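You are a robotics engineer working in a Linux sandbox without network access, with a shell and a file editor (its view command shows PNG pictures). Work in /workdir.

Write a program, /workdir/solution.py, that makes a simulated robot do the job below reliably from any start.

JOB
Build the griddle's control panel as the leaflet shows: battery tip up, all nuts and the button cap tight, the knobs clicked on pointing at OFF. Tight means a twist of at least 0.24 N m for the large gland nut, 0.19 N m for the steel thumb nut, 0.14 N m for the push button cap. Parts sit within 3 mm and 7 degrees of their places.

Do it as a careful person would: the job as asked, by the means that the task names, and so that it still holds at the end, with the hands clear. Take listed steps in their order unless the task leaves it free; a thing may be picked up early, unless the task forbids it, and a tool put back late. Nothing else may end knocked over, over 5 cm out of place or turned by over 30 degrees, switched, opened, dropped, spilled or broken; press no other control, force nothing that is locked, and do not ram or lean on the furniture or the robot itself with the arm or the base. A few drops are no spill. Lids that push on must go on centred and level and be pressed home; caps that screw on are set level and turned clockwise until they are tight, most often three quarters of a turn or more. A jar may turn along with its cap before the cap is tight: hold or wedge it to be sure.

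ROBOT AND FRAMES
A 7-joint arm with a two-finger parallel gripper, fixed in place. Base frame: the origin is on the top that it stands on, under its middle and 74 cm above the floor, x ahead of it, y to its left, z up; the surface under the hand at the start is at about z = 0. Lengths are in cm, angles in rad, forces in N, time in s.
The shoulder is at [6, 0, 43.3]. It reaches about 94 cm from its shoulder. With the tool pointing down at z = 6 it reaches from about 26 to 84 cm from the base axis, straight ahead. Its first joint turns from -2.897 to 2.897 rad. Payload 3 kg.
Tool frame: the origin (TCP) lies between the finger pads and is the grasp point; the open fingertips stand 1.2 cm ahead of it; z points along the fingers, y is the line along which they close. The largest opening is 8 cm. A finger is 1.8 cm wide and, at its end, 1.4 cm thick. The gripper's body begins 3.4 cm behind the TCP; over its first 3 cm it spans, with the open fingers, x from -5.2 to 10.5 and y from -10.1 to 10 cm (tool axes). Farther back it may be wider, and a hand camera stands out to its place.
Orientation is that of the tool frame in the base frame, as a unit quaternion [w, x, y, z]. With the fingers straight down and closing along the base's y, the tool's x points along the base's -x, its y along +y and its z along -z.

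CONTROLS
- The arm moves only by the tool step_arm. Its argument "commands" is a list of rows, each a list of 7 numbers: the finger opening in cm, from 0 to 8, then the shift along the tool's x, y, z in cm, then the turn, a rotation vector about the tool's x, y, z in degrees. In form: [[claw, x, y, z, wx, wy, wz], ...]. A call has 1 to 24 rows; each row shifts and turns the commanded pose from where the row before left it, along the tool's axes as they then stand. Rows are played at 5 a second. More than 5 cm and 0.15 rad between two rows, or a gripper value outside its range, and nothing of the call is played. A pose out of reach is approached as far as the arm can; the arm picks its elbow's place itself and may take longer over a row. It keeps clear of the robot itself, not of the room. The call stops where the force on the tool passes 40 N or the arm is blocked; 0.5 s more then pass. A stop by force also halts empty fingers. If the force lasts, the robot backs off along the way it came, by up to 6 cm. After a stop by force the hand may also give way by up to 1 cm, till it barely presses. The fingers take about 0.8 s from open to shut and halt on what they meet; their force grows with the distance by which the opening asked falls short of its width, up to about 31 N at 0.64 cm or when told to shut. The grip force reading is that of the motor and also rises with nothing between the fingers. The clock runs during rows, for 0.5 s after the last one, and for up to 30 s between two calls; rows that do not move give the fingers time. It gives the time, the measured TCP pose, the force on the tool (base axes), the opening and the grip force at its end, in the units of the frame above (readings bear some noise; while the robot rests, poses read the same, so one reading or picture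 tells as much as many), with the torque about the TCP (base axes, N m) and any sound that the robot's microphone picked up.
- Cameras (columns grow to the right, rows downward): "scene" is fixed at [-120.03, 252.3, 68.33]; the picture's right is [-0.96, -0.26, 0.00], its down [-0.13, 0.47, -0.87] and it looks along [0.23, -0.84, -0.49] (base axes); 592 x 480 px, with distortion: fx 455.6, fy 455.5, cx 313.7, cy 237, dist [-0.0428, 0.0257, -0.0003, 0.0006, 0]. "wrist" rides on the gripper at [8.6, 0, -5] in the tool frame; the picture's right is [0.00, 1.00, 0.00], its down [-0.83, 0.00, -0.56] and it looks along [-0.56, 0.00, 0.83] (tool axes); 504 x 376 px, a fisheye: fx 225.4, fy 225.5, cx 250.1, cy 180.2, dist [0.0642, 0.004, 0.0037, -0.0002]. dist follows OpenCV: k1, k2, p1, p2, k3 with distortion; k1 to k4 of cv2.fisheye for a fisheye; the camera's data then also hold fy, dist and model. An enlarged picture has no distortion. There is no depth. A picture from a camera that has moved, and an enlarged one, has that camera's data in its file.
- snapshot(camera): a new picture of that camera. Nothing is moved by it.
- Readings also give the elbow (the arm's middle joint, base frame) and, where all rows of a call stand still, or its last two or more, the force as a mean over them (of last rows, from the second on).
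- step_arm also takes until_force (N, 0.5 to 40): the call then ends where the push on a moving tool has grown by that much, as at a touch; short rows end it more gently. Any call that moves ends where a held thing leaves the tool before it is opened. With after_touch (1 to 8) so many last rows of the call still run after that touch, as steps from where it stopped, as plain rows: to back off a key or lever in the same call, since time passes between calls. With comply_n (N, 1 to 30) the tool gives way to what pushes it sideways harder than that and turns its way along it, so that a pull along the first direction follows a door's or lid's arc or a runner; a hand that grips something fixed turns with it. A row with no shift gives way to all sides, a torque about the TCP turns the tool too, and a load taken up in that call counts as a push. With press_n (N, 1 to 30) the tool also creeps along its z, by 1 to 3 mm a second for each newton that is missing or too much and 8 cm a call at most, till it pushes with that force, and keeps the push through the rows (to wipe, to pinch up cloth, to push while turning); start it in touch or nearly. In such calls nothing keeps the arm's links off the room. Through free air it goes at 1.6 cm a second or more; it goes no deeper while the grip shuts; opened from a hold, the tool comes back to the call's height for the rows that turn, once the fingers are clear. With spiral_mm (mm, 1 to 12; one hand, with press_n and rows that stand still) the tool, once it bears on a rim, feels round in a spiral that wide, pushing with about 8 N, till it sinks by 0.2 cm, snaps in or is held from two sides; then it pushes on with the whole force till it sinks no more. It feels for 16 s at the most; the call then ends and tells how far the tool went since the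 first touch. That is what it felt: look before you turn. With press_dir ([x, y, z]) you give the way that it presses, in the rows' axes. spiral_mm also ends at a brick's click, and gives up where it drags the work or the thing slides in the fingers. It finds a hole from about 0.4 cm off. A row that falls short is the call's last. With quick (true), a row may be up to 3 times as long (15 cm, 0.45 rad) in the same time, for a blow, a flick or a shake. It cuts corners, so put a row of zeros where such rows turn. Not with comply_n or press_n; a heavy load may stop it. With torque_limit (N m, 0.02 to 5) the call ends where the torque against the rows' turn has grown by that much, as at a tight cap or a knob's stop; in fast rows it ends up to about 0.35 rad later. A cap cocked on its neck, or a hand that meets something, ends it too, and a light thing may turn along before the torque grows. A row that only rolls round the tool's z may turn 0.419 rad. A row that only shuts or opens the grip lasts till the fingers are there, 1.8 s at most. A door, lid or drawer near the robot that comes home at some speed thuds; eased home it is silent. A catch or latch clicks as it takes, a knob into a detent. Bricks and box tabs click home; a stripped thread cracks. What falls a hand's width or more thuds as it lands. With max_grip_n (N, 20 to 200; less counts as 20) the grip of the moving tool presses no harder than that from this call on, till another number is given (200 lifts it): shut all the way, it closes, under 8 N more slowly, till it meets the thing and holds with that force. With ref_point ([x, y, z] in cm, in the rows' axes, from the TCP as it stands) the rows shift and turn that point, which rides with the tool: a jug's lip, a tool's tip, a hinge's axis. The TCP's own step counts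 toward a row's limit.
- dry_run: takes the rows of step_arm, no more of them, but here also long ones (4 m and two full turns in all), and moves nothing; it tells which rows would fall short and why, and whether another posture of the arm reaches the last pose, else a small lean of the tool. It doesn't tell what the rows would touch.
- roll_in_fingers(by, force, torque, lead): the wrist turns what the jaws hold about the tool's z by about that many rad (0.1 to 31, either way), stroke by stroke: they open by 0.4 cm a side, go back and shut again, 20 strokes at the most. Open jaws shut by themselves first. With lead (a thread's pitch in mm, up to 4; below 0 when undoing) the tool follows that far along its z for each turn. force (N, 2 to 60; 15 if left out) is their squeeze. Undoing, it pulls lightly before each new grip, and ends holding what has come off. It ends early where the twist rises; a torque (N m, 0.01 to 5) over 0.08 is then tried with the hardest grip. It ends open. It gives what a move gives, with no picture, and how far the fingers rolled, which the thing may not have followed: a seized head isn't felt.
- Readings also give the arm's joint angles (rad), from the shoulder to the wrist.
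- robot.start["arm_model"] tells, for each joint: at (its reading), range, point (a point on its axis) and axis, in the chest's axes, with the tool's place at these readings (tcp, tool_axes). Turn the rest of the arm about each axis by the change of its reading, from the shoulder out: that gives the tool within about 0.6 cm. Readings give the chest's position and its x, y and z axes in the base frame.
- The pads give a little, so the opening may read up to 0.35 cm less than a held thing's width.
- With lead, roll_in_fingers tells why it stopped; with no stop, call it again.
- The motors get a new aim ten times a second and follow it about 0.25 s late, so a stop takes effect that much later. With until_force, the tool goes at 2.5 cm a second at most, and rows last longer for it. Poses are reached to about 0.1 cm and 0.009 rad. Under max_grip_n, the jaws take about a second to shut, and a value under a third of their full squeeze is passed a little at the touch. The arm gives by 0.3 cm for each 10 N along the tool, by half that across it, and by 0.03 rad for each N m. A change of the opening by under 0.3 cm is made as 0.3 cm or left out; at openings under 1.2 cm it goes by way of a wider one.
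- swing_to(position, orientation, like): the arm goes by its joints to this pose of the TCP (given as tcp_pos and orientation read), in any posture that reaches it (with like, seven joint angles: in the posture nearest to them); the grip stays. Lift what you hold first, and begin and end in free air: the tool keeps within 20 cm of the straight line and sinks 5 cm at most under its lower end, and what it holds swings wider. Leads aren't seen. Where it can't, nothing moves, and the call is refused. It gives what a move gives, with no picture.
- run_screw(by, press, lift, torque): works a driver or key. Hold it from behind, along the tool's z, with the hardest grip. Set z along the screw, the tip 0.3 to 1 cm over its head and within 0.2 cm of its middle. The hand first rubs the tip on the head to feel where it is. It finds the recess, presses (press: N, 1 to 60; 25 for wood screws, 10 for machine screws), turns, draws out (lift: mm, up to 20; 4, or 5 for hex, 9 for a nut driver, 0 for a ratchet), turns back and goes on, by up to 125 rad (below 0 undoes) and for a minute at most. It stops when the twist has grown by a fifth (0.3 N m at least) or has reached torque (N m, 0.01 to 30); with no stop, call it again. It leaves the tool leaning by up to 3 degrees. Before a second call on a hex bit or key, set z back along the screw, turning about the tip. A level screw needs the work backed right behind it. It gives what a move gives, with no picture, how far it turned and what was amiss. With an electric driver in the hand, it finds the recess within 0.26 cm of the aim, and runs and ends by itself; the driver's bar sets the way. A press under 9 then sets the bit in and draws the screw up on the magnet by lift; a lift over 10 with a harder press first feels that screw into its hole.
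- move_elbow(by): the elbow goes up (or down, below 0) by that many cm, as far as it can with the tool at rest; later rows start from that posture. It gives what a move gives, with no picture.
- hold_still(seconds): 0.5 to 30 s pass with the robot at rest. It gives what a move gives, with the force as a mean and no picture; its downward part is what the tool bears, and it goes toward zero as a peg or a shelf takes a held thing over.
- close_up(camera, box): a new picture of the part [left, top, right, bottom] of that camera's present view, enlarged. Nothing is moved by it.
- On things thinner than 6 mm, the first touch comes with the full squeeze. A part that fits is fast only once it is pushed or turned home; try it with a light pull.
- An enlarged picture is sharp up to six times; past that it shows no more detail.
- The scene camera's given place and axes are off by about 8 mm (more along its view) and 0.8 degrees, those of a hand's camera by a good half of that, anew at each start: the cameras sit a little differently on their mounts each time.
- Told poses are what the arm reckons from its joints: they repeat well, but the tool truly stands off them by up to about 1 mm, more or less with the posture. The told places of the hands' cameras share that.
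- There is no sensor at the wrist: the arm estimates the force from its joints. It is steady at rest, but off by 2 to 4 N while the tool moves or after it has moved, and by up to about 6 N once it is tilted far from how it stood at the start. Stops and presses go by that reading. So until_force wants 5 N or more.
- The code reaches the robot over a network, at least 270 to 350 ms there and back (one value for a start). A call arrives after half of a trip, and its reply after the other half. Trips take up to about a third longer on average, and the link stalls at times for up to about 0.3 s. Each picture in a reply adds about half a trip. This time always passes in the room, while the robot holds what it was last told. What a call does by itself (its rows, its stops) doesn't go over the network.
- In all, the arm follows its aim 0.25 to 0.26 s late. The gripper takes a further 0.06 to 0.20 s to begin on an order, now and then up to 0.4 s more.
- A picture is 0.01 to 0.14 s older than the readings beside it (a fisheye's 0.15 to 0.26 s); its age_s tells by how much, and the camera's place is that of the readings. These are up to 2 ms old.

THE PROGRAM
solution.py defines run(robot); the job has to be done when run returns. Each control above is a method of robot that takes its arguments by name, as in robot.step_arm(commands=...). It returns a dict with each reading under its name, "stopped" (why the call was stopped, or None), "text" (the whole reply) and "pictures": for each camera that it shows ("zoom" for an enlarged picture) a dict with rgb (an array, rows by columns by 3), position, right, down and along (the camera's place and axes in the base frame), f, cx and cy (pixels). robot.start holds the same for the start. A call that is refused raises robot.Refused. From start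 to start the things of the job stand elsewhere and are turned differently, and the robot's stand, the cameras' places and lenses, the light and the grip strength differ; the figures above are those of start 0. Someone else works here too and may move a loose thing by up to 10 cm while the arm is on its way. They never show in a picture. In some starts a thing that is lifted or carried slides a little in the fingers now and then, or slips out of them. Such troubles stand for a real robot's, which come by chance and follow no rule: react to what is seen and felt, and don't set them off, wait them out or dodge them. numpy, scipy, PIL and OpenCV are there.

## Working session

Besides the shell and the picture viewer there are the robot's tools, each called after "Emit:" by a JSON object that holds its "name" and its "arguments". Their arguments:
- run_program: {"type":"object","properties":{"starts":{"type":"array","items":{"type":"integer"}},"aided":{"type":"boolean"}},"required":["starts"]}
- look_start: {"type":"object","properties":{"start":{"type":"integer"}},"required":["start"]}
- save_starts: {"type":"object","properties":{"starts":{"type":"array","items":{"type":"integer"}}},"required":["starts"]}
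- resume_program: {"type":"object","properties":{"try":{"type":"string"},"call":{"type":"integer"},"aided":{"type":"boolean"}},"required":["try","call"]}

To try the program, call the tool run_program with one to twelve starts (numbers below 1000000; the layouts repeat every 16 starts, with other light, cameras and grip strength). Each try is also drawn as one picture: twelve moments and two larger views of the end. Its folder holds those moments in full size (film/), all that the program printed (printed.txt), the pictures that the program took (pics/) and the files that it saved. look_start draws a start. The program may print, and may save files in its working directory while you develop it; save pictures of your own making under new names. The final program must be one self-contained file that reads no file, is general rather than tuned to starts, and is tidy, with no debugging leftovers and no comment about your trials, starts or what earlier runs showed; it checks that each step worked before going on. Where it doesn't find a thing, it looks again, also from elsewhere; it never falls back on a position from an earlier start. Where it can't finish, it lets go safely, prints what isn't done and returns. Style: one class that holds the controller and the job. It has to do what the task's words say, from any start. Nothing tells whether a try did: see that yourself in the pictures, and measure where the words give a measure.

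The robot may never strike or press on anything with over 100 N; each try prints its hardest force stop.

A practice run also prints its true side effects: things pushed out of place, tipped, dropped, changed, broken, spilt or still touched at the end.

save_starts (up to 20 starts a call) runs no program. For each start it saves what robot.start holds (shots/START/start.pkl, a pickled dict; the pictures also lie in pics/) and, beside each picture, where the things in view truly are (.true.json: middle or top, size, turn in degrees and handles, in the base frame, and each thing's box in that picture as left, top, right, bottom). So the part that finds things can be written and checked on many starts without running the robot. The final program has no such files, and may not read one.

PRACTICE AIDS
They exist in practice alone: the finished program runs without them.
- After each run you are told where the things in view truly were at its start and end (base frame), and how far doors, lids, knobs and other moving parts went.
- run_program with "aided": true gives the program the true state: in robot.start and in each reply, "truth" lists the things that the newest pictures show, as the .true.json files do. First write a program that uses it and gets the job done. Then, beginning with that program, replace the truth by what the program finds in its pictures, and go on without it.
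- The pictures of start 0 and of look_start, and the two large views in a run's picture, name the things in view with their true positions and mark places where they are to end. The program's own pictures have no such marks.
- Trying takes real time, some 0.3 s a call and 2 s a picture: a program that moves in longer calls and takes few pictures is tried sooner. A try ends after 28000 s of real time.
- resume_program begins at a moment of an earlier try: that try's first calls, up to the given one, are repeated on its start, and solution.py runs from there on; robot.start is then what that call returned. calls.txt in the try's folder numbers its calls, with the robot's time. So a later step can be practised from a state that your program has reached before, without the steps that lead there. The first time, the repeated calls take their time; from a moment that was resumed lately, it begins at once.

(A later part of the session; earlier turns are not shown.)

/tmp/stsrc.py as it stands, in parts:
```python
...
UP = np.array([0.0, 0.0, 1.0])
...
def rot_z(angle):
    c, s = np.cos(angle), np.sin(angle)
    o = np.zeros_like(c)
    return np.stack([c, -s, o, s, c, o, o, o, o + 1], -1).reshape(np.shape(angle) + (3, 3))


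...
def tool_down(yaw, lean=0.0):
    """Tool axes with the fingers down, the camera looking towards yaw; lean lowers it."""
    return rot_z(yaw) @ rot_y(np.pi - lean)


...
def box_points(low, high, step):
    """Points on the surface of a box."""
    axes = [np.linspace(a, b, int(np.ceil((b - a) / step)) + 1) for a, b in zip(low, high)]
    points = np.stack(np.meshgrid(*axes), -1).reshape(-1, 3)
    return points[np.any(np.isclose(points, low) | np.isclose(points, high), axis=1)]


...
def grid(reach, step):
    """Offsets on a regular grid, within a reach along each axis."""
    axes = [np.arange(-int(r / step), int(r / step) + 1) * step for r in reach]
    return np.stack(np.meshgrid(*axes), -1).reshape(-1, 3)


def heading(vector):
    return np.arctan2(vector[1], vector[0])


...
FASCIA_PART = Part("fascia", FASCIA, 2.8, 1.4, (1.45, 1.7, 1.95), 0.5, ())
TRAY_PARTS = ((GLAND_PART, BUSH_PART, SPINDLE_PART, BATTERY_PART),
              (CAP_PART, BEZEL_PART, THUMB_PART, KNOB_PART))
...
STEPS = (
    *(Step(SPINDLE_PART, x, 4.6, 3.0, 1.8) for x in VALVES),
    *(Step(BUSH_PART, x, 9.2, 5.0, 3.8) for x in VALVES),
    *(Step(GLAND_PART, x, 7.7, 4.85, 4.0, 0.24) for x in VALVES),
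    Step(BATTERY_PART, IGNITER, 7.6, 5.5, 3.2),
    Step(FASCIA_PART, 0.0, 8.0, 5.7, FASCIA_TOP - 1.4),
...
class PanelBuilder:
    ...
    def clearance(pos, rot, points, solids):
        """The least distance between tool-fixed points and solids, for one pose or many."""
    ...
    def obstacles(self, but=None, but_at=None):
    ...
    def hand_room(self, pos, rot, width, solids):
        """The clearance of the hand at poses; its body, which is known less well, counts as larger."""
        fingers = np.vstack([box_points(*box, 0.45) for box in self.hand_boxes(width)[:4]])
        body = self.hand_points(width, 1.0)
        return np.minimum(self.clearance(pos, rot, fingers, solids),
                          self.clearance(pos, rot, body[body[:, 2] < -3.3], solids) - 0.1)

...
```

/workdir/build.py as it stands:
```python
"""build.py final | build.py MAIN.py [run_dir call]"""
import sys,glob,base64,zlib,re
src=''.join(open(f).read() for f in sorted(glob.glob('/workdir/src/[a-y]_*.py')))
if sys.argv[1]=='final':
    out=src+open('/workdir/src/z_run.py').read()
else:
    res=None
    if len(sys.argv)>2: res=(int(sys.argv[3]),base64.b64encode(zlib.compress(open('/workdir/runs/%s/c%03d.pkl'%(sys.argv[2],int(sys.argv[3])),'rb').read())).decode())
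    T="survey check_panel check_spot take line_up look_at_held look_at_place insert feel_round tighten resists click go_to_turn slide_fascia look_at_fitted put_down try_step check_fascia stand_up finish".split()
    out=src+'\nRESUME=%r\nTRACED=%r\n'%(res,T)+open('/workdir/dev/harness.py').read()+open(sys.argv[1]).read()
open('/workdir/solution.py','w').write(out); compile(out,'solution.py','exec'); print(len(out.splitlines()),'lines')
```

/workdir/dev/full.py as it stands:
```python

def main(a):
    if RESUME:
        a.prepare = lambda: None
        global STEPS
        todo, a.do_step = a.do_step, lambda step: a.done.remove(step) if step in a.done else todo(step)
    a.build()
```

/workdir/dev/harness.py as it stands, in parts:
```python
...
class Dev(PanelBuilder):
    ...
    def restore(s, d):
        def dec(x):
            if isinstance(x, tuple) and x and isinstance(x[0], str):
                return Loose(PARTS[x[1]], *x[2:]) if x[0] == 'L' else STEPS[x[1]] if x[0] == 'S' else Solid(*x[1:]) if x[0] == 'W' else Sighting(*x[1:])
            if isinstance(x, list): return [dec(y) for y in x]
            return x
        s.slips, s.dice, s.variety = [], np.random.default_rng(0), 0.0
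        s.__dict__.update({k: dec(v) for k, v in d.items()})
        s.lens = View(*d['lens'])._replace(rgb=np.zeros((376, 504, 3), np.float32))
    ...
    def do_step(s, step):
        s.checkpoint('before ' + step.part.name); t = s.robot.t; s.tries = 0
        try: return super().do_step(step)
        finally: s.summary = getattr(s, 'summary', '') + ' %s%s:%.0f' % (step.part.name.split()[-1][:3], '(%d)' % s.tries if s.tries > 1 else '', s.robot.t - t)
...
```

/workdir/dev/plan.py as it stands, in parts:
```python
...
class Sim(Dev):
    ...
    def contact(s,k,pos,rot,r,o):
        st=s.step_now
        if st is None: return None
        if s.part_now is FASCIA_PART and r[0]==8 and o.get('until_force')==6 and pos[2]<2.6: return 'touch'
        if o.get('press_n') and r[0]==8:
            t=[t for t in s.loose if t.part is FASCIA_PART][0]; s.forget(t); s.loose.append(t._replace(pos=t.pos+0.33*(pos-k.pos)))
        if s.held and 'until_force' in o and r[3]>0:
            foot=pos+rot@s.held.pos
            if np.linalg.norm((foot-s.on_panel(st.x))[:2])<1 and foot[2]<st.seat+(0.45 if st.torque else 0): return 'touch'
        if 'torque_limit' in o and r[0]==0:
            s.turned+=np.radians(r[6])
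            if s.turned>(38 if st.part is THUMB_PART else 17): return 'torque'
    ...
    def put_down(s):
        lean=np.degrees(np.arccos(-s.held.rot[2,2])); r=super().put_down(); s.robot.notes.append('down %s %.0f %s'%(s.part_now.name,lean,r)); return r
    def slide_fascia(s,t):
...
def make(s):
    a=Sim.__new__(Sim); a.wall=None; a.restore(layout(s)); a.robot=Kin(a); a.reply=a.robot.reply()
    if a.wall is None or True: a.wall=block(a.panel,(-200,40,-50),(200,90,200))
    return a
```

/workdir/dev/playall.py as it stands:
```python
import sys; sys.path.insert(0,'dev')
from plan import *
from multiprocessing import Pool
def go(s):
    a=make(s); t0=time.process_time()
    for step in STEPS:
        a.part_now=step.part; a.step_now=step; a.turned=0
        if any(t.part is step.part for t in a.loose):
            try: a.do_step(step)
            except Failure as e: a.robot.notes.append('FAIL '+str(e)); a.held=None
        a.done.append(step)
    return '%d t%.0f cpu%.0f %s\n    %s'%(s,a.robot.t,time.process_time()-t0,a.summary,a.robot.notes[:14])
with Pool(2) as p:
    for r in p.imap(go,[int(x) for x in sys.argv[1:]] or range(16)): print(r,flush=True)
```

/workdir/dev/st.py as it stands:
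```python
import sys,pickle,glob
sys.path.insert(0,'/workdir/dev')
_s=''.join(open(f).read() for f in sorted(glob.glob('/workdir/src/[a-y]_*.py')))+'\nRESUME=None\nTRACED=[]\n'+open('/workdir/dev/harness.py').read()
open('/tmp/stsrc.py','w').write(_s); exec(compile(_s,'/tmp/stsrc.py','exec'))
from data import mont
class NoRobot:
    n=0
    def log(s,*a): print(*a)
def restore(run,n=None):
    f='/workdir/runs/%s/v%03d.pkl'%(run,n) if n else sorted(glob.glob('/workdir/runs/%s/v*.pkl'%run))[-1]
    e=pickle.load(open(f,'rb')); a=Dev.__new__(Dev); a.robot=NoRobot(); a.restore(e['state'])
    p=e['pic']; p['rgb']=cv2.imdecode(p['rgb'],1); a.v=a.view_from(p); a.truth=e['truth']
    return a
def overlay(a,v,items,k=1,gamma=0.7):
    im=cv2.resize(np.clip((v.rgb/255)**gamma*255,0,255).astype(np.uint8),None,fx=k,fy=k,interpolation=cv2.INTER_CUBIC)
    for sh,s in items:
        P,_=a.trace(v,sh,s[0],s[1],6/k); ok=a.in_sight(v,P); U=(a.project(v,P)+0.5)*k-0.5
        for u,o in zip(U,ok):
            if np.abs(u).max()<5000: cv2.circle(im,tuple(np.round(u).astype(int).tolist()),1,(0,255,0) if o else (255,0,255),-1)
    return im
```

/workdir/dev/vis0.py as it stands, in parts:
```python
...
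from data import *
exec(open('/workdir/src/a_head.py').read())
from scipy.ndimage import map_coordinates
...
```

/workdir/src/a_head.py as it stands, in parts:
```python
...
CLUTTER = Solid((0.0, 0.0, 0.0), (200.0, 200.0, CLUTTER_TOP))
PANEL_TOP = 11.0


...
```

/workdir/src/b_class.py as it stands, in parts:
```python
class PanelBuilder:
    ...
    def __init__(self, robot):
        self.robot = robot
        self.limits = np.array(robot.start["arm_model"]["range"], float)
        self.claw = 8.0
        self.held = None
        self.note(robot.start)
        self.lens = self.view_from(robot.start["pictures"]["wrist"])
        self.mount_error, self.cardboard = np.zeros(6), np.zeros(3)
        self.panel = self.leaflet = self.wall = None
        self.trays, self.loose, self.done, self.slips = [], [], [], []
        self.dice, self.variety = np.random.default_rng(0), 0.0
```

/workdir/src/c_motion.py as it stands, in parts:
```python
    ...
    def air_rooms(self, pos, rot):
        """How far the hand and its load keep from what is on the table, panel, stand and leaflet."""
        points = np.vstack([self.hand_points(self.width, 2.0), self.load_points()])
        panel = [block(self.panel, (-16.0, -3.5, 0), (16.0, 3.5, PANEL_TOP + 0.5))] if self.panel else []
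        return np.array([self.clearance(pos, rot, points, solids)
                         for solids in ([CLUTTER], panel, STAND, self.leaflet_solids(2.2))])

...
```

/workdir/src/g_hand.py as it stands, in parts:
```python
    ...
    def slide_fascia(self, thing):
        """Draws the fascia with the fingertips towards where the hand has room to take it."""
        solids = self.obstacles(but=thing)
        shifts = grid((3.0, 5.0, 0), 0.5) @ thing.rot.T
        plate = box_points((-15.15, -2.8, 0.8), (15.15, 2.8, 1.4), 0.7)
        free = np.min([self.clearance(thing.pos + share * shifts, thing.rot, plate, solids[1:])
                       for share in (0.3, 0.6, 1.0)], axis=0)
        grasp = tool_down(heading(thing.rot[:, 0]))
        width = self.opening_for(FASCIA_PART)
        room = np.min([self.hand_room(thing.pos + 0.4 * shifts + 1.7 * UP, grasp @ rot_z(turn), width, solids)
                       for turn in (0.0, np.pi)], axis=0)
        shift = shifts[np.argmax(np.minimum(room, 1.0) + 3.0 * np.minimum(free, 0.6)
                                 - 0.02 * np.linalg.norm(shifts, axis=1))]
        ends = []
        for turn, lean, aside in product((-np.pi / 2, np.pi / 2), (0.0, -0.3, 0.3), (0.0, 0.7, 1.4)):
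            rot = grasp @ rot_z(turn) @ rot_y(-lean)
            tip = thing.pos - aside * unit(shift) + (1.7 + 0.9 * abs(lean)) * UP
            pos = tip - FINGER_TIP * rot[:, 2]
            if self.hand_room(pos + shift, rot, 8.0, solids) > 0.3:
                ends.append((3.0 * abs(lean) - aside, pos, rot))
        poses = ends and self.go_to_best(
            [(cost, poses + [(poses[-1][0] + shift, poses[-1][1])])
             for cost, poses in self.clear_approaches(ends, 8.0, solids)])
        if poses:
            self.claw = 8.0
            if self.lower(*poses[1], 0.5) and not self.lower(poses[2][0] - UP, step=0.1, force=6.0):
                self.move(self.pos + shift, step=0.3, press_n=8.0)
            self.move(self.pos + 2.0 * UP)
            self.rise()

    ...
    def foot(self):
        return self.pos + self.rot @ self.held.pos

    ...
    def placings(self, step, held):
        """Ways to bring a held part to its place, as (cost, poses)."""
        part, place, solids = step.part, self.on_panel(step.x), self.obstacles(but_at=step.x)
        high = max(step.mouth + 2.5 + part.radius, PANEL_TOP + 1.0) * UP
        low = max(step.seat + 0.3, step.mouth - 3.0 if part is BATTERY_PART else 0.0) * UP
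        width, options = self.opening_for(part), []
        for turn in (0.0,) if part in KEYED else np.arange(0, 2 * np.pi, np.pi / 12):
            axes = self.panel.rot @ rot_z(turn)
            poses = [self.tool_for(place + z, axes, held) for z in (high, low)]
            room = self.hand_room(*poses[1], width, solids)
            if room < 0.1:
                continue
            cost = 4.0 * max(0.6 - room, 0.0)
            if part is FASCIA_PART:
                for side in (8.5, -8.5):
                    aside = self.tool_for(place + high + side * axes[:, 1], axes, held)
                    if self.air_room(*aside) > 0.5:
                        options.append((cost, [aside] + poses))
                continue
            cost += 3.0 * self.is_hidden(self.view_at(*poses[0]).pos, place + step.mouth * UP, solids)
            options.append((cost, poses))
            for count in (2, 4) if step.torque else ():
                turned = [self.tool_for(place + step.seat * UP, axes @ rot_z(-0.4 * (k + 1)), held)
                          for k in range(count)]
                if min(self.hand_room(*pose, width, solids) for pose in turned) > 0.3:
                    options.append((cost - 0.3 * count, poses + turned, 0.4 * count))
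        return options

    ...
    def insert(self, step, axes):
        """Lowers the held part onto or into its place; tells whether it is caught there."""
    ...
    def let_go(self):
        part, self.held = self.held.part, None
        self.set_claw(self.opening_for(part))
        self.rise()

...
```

```bash
cd /workdir; kill -- -$(cat /tmp/bash_jobs.1000/5fa64bc2942f/pid) 2>/dev/null; python - <<'E'
def sub(f,a,b):
    s=open(f).read(); assert s.count(a)==1,(f,a,s.count(a)); open(f,'w').write(s.replace(a,b))
sub('src/a_head.py','PANEL_TOP = 11.0\n','')
sub('src/b_class.py','        self.dice,','        self.panel_top = 8.0\n        self.dice,')
sub('src/c_motion.py','PANEL_TOP + 0.5','self.panel_top + 0.5')
sub('src/g_hand.py','PANEL_TOP + 1.0','self.panel_top + 1.2')
sub('src/g_hand.py','''        part, self.held = self.held.part, None
''','''        self.panel_top = max(self.panel_top, self.foot()[2] + self.held.part.height)
        part, self.held = self.held.part, None
''')
sub('dev/harness.py',"s.slips, s.dice, s.variety = [], np.random.default_rng(0), 0.0","s.slips, s.dice, s.variety, s.panel_top = [], np.random.default_rng(0), 0.0, 8.0")
sub('dev/plan.py',"(0.45 if st.torque else 0)","(0.25 if st.torque else 0)")
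sub('dev/plan.py',"np.arccos(-s.held.rot[2,2])","np.arccos(min(1,-s.held.rot[2,2]))")
E
time OMP_NUM_THREADS=1 timeout 550 python dev/playall.py 0 3 4 7 8 10 2 5
```

```text
0 t958 cpu45  spi:28 spi:35 bus:31 bus:33 nut:93 nut:104 bat:30 fas(2):55 nut(2):154 nut:177 cap:74 bez:30 bez:30 kno:44 kno:40
    ['short at [23.   7.7 14.2]', 'short at [23.   7.7 14.2]', 'gla stroke 1.4', 'gla stroke 1.0', 'slide 0.8', 'down thumb nut 20 True', 'thu stroke 1.0']
3 t876 cpu55  spi:28 spi:29 bus:31 bus:31 nut:75 nut:85 bat:28 fas(2):58 nut(2):149 nut:145 cap:74 bez:28 bez:31 kno:41 kno:40
    ['gla stroke 1.7', 'slide 1.9', 'down thumb nut 20 True', 'thu stroke 1.5']
4 t920 cpu59  spi:28 spi:29 bus:31 bus:33 nut:76 nut:91 bat:29 fas(3):80 nut(2):149 nut:154 cap:77 bez:29 bez:31 kno:41 kno:41
    ['gla stroke 1.4', 'slide 1.8', 'slide 1.2', 'down thumb nut 43 True', 'thu stroke 1.3']
7 t871 cpu39  spi:28 spi:33 bus:31 bus:33 nut:83 nut:104 bat:29 fas(2):56 nut:107 nut:155 cap:70 bez:31 bez:30 kno:40 kno:40
    ['short at [ 20.7 -11.5  14.2]', 'short at [ 20.7 -11.5  14.2]', 'gla stroke 2.0', 'gla stroke 1.0', 'slide 1.5', 'thu stroke 1.2']
8 t928 cpu57  spi:28 spi:29 bus(2):60 bus:33 nut:82 nut:93 bat:29 fas(2):55 nut(2):145 nut:152 cap:72 bez:30 bez:31 kno:49 kno:41
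    ['down seal bush 43 True', 'gla stroke 1.9', 'gla stroke 1.4', 'slide 1.0', 'down thumb nut 20 True', 'thu stroke 1.4']
10 t894 cpu46  spi:28 spi:29 bus:32 bus:32 nut:87 nut(2):107 bat:28 fas(3):77 nut:143 nut:103 cap:86 bez:29 bez:30 kno:42 kno:40
    ['gla stroke 1.5', 'down gland nut 32 True', 'gla stroke 2.4', 'slide 1.4', 'slide 0.7', 'thu stroke 1.6', 'but stroke 1.5']
2 t946 cpu69  spi:40 spi:36 bus:34 bus:33 nut:71 nut:72 bat:26 fas(5):120 nut:112 nut(2):180 cap:78 bez:31 bez:28 kno:46 kno:39
    ['slide 0.5', 'slide 0.6', 'slide 0.4', 'slide 0.2', 'down thumb nut 43 True', 'thu stroke 1.7', 'no tray look 1']
5 t870 cpu60  spi:28 spi:29 bus:31 bus:33 nut:75 nut:73 bat:25 fas(2):59 nut:108 nut:137 cap:92 bez:29 bez:31 kno:41 kno(2):77
    ['slide 1.9', 'thu stroke 1.7', 'down knob 0 True']
real	3m44.689s
user	7m6.465s
sys	0m5.455s
```

```bash
cd /workdir; cat > t.py <<'E'
import sys; sys.path.insert(0,'dev')
from plan import *
for s in range(16):
    a=make(s); a.loose=[t for t in a.loose if t.part not in TRAY_PARTS[0]]; a.done=list(STEPS[:7])
    thing=[t for t in a.loose if t.part is FASCIA_PART][0]
    solids=a.obstacles(but=thing)
    sg=np.sign(thing.rot[:,1]@a.panel.rot[:,1])
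    d=np.arange(0,6.1,1.0); shifts=-sg*d[:,None]*thing.rot[:,1]
    plate = box_points((-15.15, -2.8, 0.8), (15.15, 2.8, 1.4), 0.7)
    free=a.clearance(thing.pos+shifts,thing.rot,plate,solids[1:])
    grasp=tool_down(heading(thing.rot[:,0]))
    room=np.max([a.hand_room(thing.pos+shifts+1.95*UP+k*thing.rot[:,0],grasp@rot_z(t),6.6,solids) for t in (0,np.pi) for k in (-3,0,3)],axis=0)
    print(s,((thing.pos-a.panel.pos)@a.panel.rot).round(1)[:2],'free',free.round(1),'room',room.round(1))
E
python t.py
```

```text
0 [-1.2 13.9] free [ 2.3  1.4  0.4 -0.4 -0.4 -0.4 -0.7] room [-0.   0.8  0.7  0.1 -0.6 -0.7 -0.8]
1 [ 2.9 13.1] free [ 1.7  0.7 -0.2 -0.6 -0.9 -0.9 -0.9] room [ 0.8  0.5 -0.4 -0.6 -0.7 -0.9 -0.9]
2 [-7.1 15.2] free [ 2.   1.6  0.6 -0.2 -0.4 -0.4 -0.4] room [-0.6 -0.2  0.6  0.8  0.7 -0.3 -0.5]
3 [-1.  16.5] free [1.2 2.2 3.  3.  3.  2.5 1.5] room [-0.7 -0.5  0.3  0.7  0.8  0.2 -0.6]
4 [-0.2 18. ] free [1.9 2.9 3.  3.  3.  3.  2.5] room [-0.6 -0.7 -0.2  0.6  0.8  0.8  0.7]
5 [-0.8 15.2] free [ 2.3  2.7  2.8  2.4  1.4  0.4 -0.4] room [-0.6 -0.3  0.6  0.6 -0.2 -0.6 -0.7]
6 [-0.  15.7] free [ 1.5  2.5  3.   2.9  1.9  0.9 -0.1] room [-0.7 -0.2  0.7  0.7  0.6 -0.4 -0.6]
7 [ 0.8 16.3] free [2.1 2.  2.  2.  1.9 1.9 1.2] room [-0.6  0.1  0.8  0.8  0.6 -0.3 -0.6]
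8 [ 0.1 13.3] free [ 2.2  2.5  2.   1.  -0.  -0.4 -0.9] room [-0.5  0.3 -0.  -0.6 -0.7 -0.8 -0.7]
9 [ 0.2 16. ] free [2.4 2.4 2.4 2.3 2.3 1.9 0.9] room [-0.6  0.1  0.7  0.7  0.4 -0.3 -0.6]
10 [ 0.2 14.5] free [ 1.9  2.6  2.2  1.3  0.3 -0.4 -0.4] room [-0.7 -0.1  0.3  0.1 -0.5 -0.7 -0.9]
11 [-0.4 11.9] free [ 2.8  1.8  0.8 -0.2 -0.4 -0.9 -0.9] room [ 0.2 -0.5 -0.6 -0.8 -0.8 -0.5 -0.5]
12 [ 0.1 17.4] free [1.5 2.4 3.  3.  3.  3.  2.4] room [-0.6 -0.6 -0.4  0.4  0.8  0.6 -0.2]
13 [ 0.6 16.6] free [2.1 2.8 2.8 2.9 2.9 2.4 1.4] room [-0.6 -0.6  0.2  0.8  0.7  0.1 -0.6]
14 [ 3.4 15. ] free [ 1.8  2.7  2.6  2.4  1.9  0.9 -0.1] room [-0.7 -0.1  0.7  0.3 -0.5 -0.7 -0.8]
15 [-0.4 13.3] free [ 3.   2.4  1.4  0.4 -0.4 -0.4 -0.9] room [-0.1  0.7  0.1 -0.6 -0.7 -0.8 -0.6]
```

```bash
cd /workdir; python - <<'E'
def sub(f,a,b):
    s=open(f).read(); assert s.count(a)==1,(f,a,s.count(a)); open(f,'w').write(s.replace(a,b))
f='src/g_hand.py'
sub(f,"shifts = grid((3.0, 5.0, 0), 0.5) @ thing.rot.T","shifts = grid((1.5, 5.0, 0), 0.5) * (2, 1, 0) @ thing.rot.T")
sub(f,"for share in (0.3, 0.6, 1.0)]","for share in (0.3, 0.6)]")
sub(f,'''        room = np.min([self.hand_room(thing.pos + 0.4 * shifts + 1.7 * UP, grasp @ rot_z(turn), width, solids)
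                       for turn in (0.0, np.pi)], axis=0)
''','''        held_at = thing.pos + 0.36 * shifts + 1.8 * UP
        room = np.max([self.hand_room(held_at + x * thing.rot[:, 0], grasp @ rot_z(turn), width, solids)
                       for turn, x in product((0.0, np.pi), (-3.0, 0.0, 3.0))], axis=0)
''')
E
cat > t.py <<'E'
import sys; sys.path.insert(0,'dev')
from plan import *
from multiprocessing import Pool
def go(s):
    a=make(s); a.loose=[t for t in a.loose if t.part not in TRAY_PARTS[0]]; a.done=list(STEPS[:7]); a.panel_top=9.2
    st=STEPS[7]; a.part_now=st.part; a.step_now=st; t0=time.process_time()
    try: a.do_step(st)
    except Failure as e: a.robot.notes.append(str(e))
    return s,a.summary,a.robot.notes,round(time.process_time()-t0)
with Pool(2) as p:
    for r in p.imap(go,range(16)): print(r)
E
OMP_NUM_THREADS=1 python t.py; python build.py dev/full.py
```

```text
(0, ' fas(2):53', ['slide 0.8'], 5)
(1, ' fas:33', [], 3)
(2, ' fas(3):76', ['slide 1.2', 'slide 0.8'], 13)
(3, ' fas(2):55', ['slide 1.9'], 4)
(4, ' fas(3):77', ['slide 1.8', 'slide 1.3'], 10)
(5, ' fas(2):57', ['slide 1.9'], 7)
(6, ' fas(2):52', ['slide 1.9'], 7)
(7, ' fas(2):54', ['slide 1.6'], 7)
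(8, ' fas(2):60', ['slide 1.4'], 7)
(9, ' fas(2):52', ['slide 1.6'], 8)
(10, ' fas(2):56', ['slide 1.9'], 6)
(11, ' fas:33', [], 1)
(12, ' fas(4):98', ['slide 0.2', 'slide 1.9', 'slide 1.3'], 19)
(13, ' fas(3):75', ['slide 1.9', 'slide 0.9'], 11)
(14, ' fas(2):54', ['slide 1.8'], 8)
(15, ' fas(2):53', ['slide 0.9'], 9)
1696 lines
```

```bash
cd /workdir; ls; ls src dev; wc -l src/*.py solution.py
```

```text
build.py
dev
lay.py
m.png
m2.png
m3.png
o1.txt
o2.txt
pics
runs
shots
solution.py
src
start0
t.py
t2.py
dev:
base.py
cal0.pkl
cal1.pkl
data.py
e1.py
e2.py
e3.py
e4.py
e5.py
e6.py
e7.py
full.py
harness.py
kin.py
mont.py
off.py
ov.py
plan.py
playall.py
st.py
stub.py
survey_main.py
vis0.py
vis1.py

src:
a_head.py
a_shapes.py
a_steps.py
b_class.py
c_motion.py
d_vision.py
e_world.py
f_look.py
g_hand.py
h_job.py
z_run.py
   100 src/a_head.py
    70 src/a_shapes.py
    60 src/a_steps.py
    17 src/b_class.py
   253 src/c_motion.py
   219 src/d_vision.py
    88 src/e_world.py
   255 src/f_look.py
   402 src/g_hand.py
   106 src/h_job.py
     4 src/z_run.py
  1696 solution.py
  3270 total
```

```bash
cd /workdir; cat src/a_head.py src/a_steps.py src/b_class.py src/h_job.py src/z_run.py
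```

```text
"""Builds the griddle's control panel with one arm and its wrist camera.

Lengths are in cm, angles in rad, forces in N and torques in N m. A pose is a pair of
position and rotation matrix in the base frame.
"""
from collections import namedtuple
from functools import lru_cache
from itertools import product

import cv2
import numpy as np
from scipy.optimize import least_squares
from scipy.spatial.transform import Rotation

UP = np.array([0.0, 0.0, 1.0])
FLAT = np.array([1.0, 1.0, 0.0])
LEVEL = np.eye(3)

# The arm, with all joints at zero: shoulder, then the steps to elbow, wrist and TCP.
SHOULDER = np.array([6.0, 0.0, 43.3])
UPPER_ARM = np.array([8.25, 0.0, 31.6])
FOREARM = np.array([-8.25, 0.0, 38.4])
WRIST_TO_TCP = np.array([-8.8, 0.0, 20.7])
FINGER_TIP = 1.2

# A solid is an upright box with rounded sides (a cylinder where it is all rounding).
Solid = namedtuple("Solid", "centre half radius axes", defaults=(0.0, LEVEL))
STAND = (
    Solid((-5.0, 4.35, 8.35), (19.9, 17.7, 2.0)),
    Solid((0.0, 0.0, 3.0), (0.0, 0.0, 4.0), 13.0),
    Solid((6.0, 0.0, 30.0), (0.0, 0.0, 20.0), 10.2),
)
TABLE = Solid((0.0, 0.0, -50.0), (200.0, 200.0, 50.0))
CLUTTER_TOP = 8.8
CLUTTER = Solid((0.0, 0.0, 0.0), (200.0, 200.0, CLUTTER_TOP))


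def rot_z(angle):
    c, s = np.cos(angle), np.sin(angle)
    o = np.zeros_like(c)
    return np.stack([c, -s, o, s, c, o, o, o, o + 1], -1).reshape(np.shape(angle) + (3, 3))


def rot_y(angle):
    c, s = np.cos(angle), np.sin(angle)
    o = np.zeros_like(c)
    return np.stack([c, o, s, o, o + 1, o, -s, o, c], -1).reshape(np.shape(angle) + (3, 3))


def tool_down(yaw, lean=0.0):
    """Tool axes with the fingers down, the camera looking towards yaw; lean lowers it."""
    return rot_z(yaw) @ rot_y(np.pi - lean)


def unit(v):
    return v / (np.linalg.norm(v, axis=-1, keepdims=True) + 1e-12)


def wrap(angle):
    return (angle + np.pi) % (2 * np.pi) - np.pi


def box_points(low, high, step):
    """Points on the surface of a box."""
    axes = [np.linspace(a, b, int(np.ceil((b - a) / step)) + 1) for a, b in zip(low, high)]
    points = np.stack(np.meshgrid(*axes), -1).reshape(-1, 3)
    return points[np.any(np.isclose(points, low) | np.isclose(points, high), axis=1)]


def distance_to(solid, points):
    """Signed distance of points from a solid."""
    d = np.abs((points - solid.centre) @ solid.axes) - solid.half
    side = np.hypot(np.maximum(d[..., 0], 0), np.maximum(d[..., 1], 0)) - solid.radius
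    side = side + np.minimum(np.maximum(d[..., 0], d[..., 1]), 0)
    return (np.hypot(np.maximum(side, 0), np.maximum(d[..., 2], 0))
            + np.minimum(np.maximum(side, d[..., 2]), 0))


def grid(reach, step):
    """Offsets on a regular grid, within a reach along each axis."""
    axes = [np.arange(-int(r / step), int(r / step) + 1) * step for r in reach]
    return np.stack(np.meshgrid(*axes), -1).reshape(-1, 3)


def heading(vector):
    return np.arctan2(vector[1], vector[0])


def turned_by(rotation_vector):
    return Rotation.from_rotvec(rotation_vector).as_matrix()


def cylinder(foot, radius, height, axes=LEVEL):
    return Solid(foot + axes[:, 2] * height / 2, (0.0, 0.0, height / 2), radius, axes)


def block(thing, low, high):
    """A box given by its corners in the frame of a thing."""
    low, high = np.array(low, float), np.array(high, float)
    return Solid(thing.pos + thing.rot @ (low + high) / 2, (high - low) / 2, 0.0, thing.rot)

# A tint is a range that brightness, redness or blueness keeps to at a (radius, height) on a
# part. They are logarithms, taken against the trays' cardboard.
Tint = namedtuple("Tint", "radius height channel low high")
BRIGHT, RED, BLUE = range(3)

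# A part has a radius where it is held, and heights of the TCP over its foot to hold it at.
Part = namedtuple("Part", "name shape radius height grips least_score tints")
SPINDLE_PART = Part("valve spindle", SPINDLE, 0.5, 7.4, (6.4,), 0.35,
                    (Tint(0.2, 5.5, BLUE, -9, -0.2),))
BUSH_PART = Part("seal bush", BUSH, 0.78, 1.6, (2.2,), 0.5,
                 (Tint(0.66, 1.6, BRIGHT, 0.1, 9), Tint(0.66, 1.6, BLUE, 0.17, 9)))
GLAND_PART = Part("gland nut", GLAND_NUT, 1.68, 1.8, (2.25,), 0.68,
                  (Tint(1.1, 1.8, BLUE, -9, 0.18), Tint(0.2, 1.8, BRIGHT, -9, -0.3)))
BATTERY_PART = Part("battery", BATTERY, 0.71, 5.05, (4.6,), 0.33, (Tint(0.7, 2.4, RED, 0.25, 9),))
THUMB_PART = Part("thumb nut", THUMB_NUT, 1.17, 1.5, (1.6, 2.3), 0.72,
                  (Tint(0.75, 1.5, BLUE, 0.15, 9),))
CAP_PART = Part("button cap", CAP, 1.58, 2.4, (1.8, 2.3), 0.58,
                (Tint(0.5, 2.4, RED, 0.4, 9), Tint(1.25, 1.9, BLUE, 0.1, 9)))
BEZEL_PART = Part("bezel", BEZEL, 2.16, 1.5, (2.0, 2.3), 0.55, (Tint(1.4, 1.5, BLUE, 0.1, 9),))
KNOB_PART = Part("knob", KNOB, 1.79, 2.8, (1.7, 2.3), 0.45,
                 (Tint(1.3, 1.65, BRIGHT, -9, -0.2), Tint(1.3, 1.65, BLUE, 0.1, 9)))
FASCIA_PART = Part("fascia", FASCIA, 2.8, 1.4, (1.45, 1.7, 1.95), 0.5, ())
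TRAY_PARTS = ((GLAND_PART, BUSH_PART, SPINDLE_PART, BATTERY_PART),
              (CAP_PART, BEZEL_PART, THUMB_PART, KNOB_PART))
KEYED = (FASCIA_PART, KNOB_PART)

# Groups of (leans, shifts off the part's middle) for the hand, the plainest first.
GRASPS = (((0.0,), (0.0,)), ((0.0,), (-0.25, 0.25)), ((-0.17, 0.17), (0.0,)),
          ((-0.35, 0.35), (0.0,)), ((-0.55, -0.75), (0.0,)))
FASCIA_GRASPS = (((0.0,), (0.0, -1.5, 1.5, -3.0, 3.0)),)
VIEWPOINTS = ((0.0, 0.0, 0.0), (9.0, 4.0, 0.0), (-4.0, -9.0, 0.0), (-7.0, 7.0, 0.0))

# A step puts a part on the manifold at x. Its foot meets the panel at the height mouth, cannot
# fall off any more under the height caught, and is home at the height seat. A part with a
# torque is screwed there.
Step = namedtuple("Step", "part x mouth caught seat torque", defaults=(0.0,))
FASCIA_TOP = 6.68
PITCH = 0.14
STEPS = (
    *(Step(SPINDLE_PART, x, 4.6, 3.0, 1.8) for x in VALVES),
    *(Step(BUSH_PART, x, 9.2, 5.0, 3.8) for x in VALVES),
    *(Step(GLAND_PART, x, 7.7, 4.85, 4.0, 0.24) for x in VALVES),
    Step(BATTERY_PART, IGNITER, 7.6, 5.5, 3.2),
    Step(FASCIA_PART, 0.0, 8.0, 5.7, FASCIA_TOP - 1.4),
    *(Step(THUMB_PART, x, 8.0, 7.7, 6.7, 0.19) for x in POSTS),
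    Step(CAP_PART, IGNITER, 8.0, 7.47, 6.9, 0.14),
    *(Step(BEZEL_PART, x, 9.2, 7.0, 6.17) for x in VALVES),
    *(Step(KNOB_PART, x, 9.2, 8.6, 7.95) for x in VALVES),
)

Loose = namedtuple("Loose", "part pos rot")


class Failure(Exception):
    """A step cannot be finished."""


class Slip(Exception):
    """The held part has left the fingers."""


class PanelBuilder:
    """The arm's controller and the job."""

    def __init__(self, robot):
        self.robot = robot
        self.limits = np.array(robot.start["arm_model"]["range"], float)
        self.claw = 8.0
        self.held = None
        self.note(robot.start)
        self.lens = self.view_from(robot.start["pictures"]["wrist"])
        self.mount_error, self.cardboard = np.zeros(6), np.zeros(3)
        self.panel = self.leaflet = self.wall = None
        self.trays, self.loose, self.done, self.slips = [], [], [], []
        self.panel_top = 8.0
        self.dice, self.variety = np.random.default_rng(0), 0.0

    def inspect(self, step):
        """Looks for a part on its place, from other sides if need be."""
        seen = self.look_at_fitted(step)
        for aside in VIEWPOINTS[1:]:
            if seen is None:
                self.check_panel()
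                self.go_look(self.on_panel(step.x, step.seat + 2.0), 16.0, aside)
                seen = self.look_at_fitted(step)
        return seen

    def finish(self, step):
        """Makes a part that has been let go on its place fast; tells whether it is home.

        A part that sits badly is taken up again.
        """
        part = step.part
        fast = not step.torque and part is not KNOB_PART
        for attempt in range(5):
            seen = self.inspect(step)
            if seen is None:
                self.slips.append(self.on_panel(step.x))
                return False
            high = seen.pos[2] - step.seat
            askew = abs(heading(seen.rot[:, 0] @ self.panel.rot)) if part in KEYED else 0.0
            if fast and high < 0.25 and askew < 0.115:
                return True
            if step.torque:
                fast = self.tighten(step)
            elif part is KNOB_PART and (attempt or high < 0.6 and askew < 0.07):
                fast = self.click(step, seen, 24.0 + 3.0 * attempt) or attempt > 1
            else:
                self.loose.append(seen)
                self.take(seen, step)
                return False
        raise Failure(f"the {part.name} does not go home")

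    # ------------------------------------------------------------------ the job

    def prepare(self):
        """Finds the work and calibrates the camera on it."""
        views = self.survey()
        self.check_panel()
        if not self.calibrate():
            self.check_panel()
            self.calibrate()
        self.check_leaflet(views)
        if not self.check_panel():
            raise Failure("the manifold is not seen well enough")

    def try_step(self, step, attempt):
        """One go at a step, from wherever the last one ended; tells whether it is done."""
        if self.held is None:
            if step.part is FASCIA_PART:
                self.check_panel()
            known = self.find(step.part)
            if not self.take(known[0 if known[0].pos[2] > 1.0 else attempt % len(known)], step):
                return False
        axes = self.line_up(step)
        if axes is None:
            self.put_down()
        if axes is None or not self.insert(step, axes):
            return False
        if step.torque:
            self.start_thread(step)
        self.let_go()
        return self.finish(step)

    def do_step(self, step):
        for attempt in range(12):
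            self.variety = 0.6 * min(attempt, 4)
            try:
                if self.try_step(step, attempt):
                    return
            except Slip:
                self.slips.append(self.pos)
                self.rise()
                self.set_claw(self.opening_for(step.part))
                if np.linalg.norm((self.pos - self.on_panel(step.x))[:2]) < 4.0 and self.finish(step):
                    return
        raise Failure(f"the {step.part.name} could not be fitted")

    def stand_clear(self):
        """Sets down what the hand still holds and takes the hand away from the work."""
        try:
            self.rise()
            if self.held is not None and not self.put_down():
                self.lower(self.pos * FLAT, step=0.4)
                self.let_go()
        except Slip:
            self.rise()
        self.claw = 8.0
        if self.panel is None or not self.check_panel():
            self.move(self.pos + 5.0 * UP)

    def build(self):
        try:
            self.prepare()
            for step in STEPS:
                self.do_step(step)
                self.done.append(step)
        except (Failure, Slip, self.robot.Refused) as trouble:
            print(f"Stopped: {trouble}.")
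        self.stand_clear()
        left = [step.part.name for step in STEPS[len(self.done):]]
        print("Not done: " + ", ".join(left) + "." if left else "The control panel is built.")


def run(robot):
    PanelBuilder(robot).build()
```

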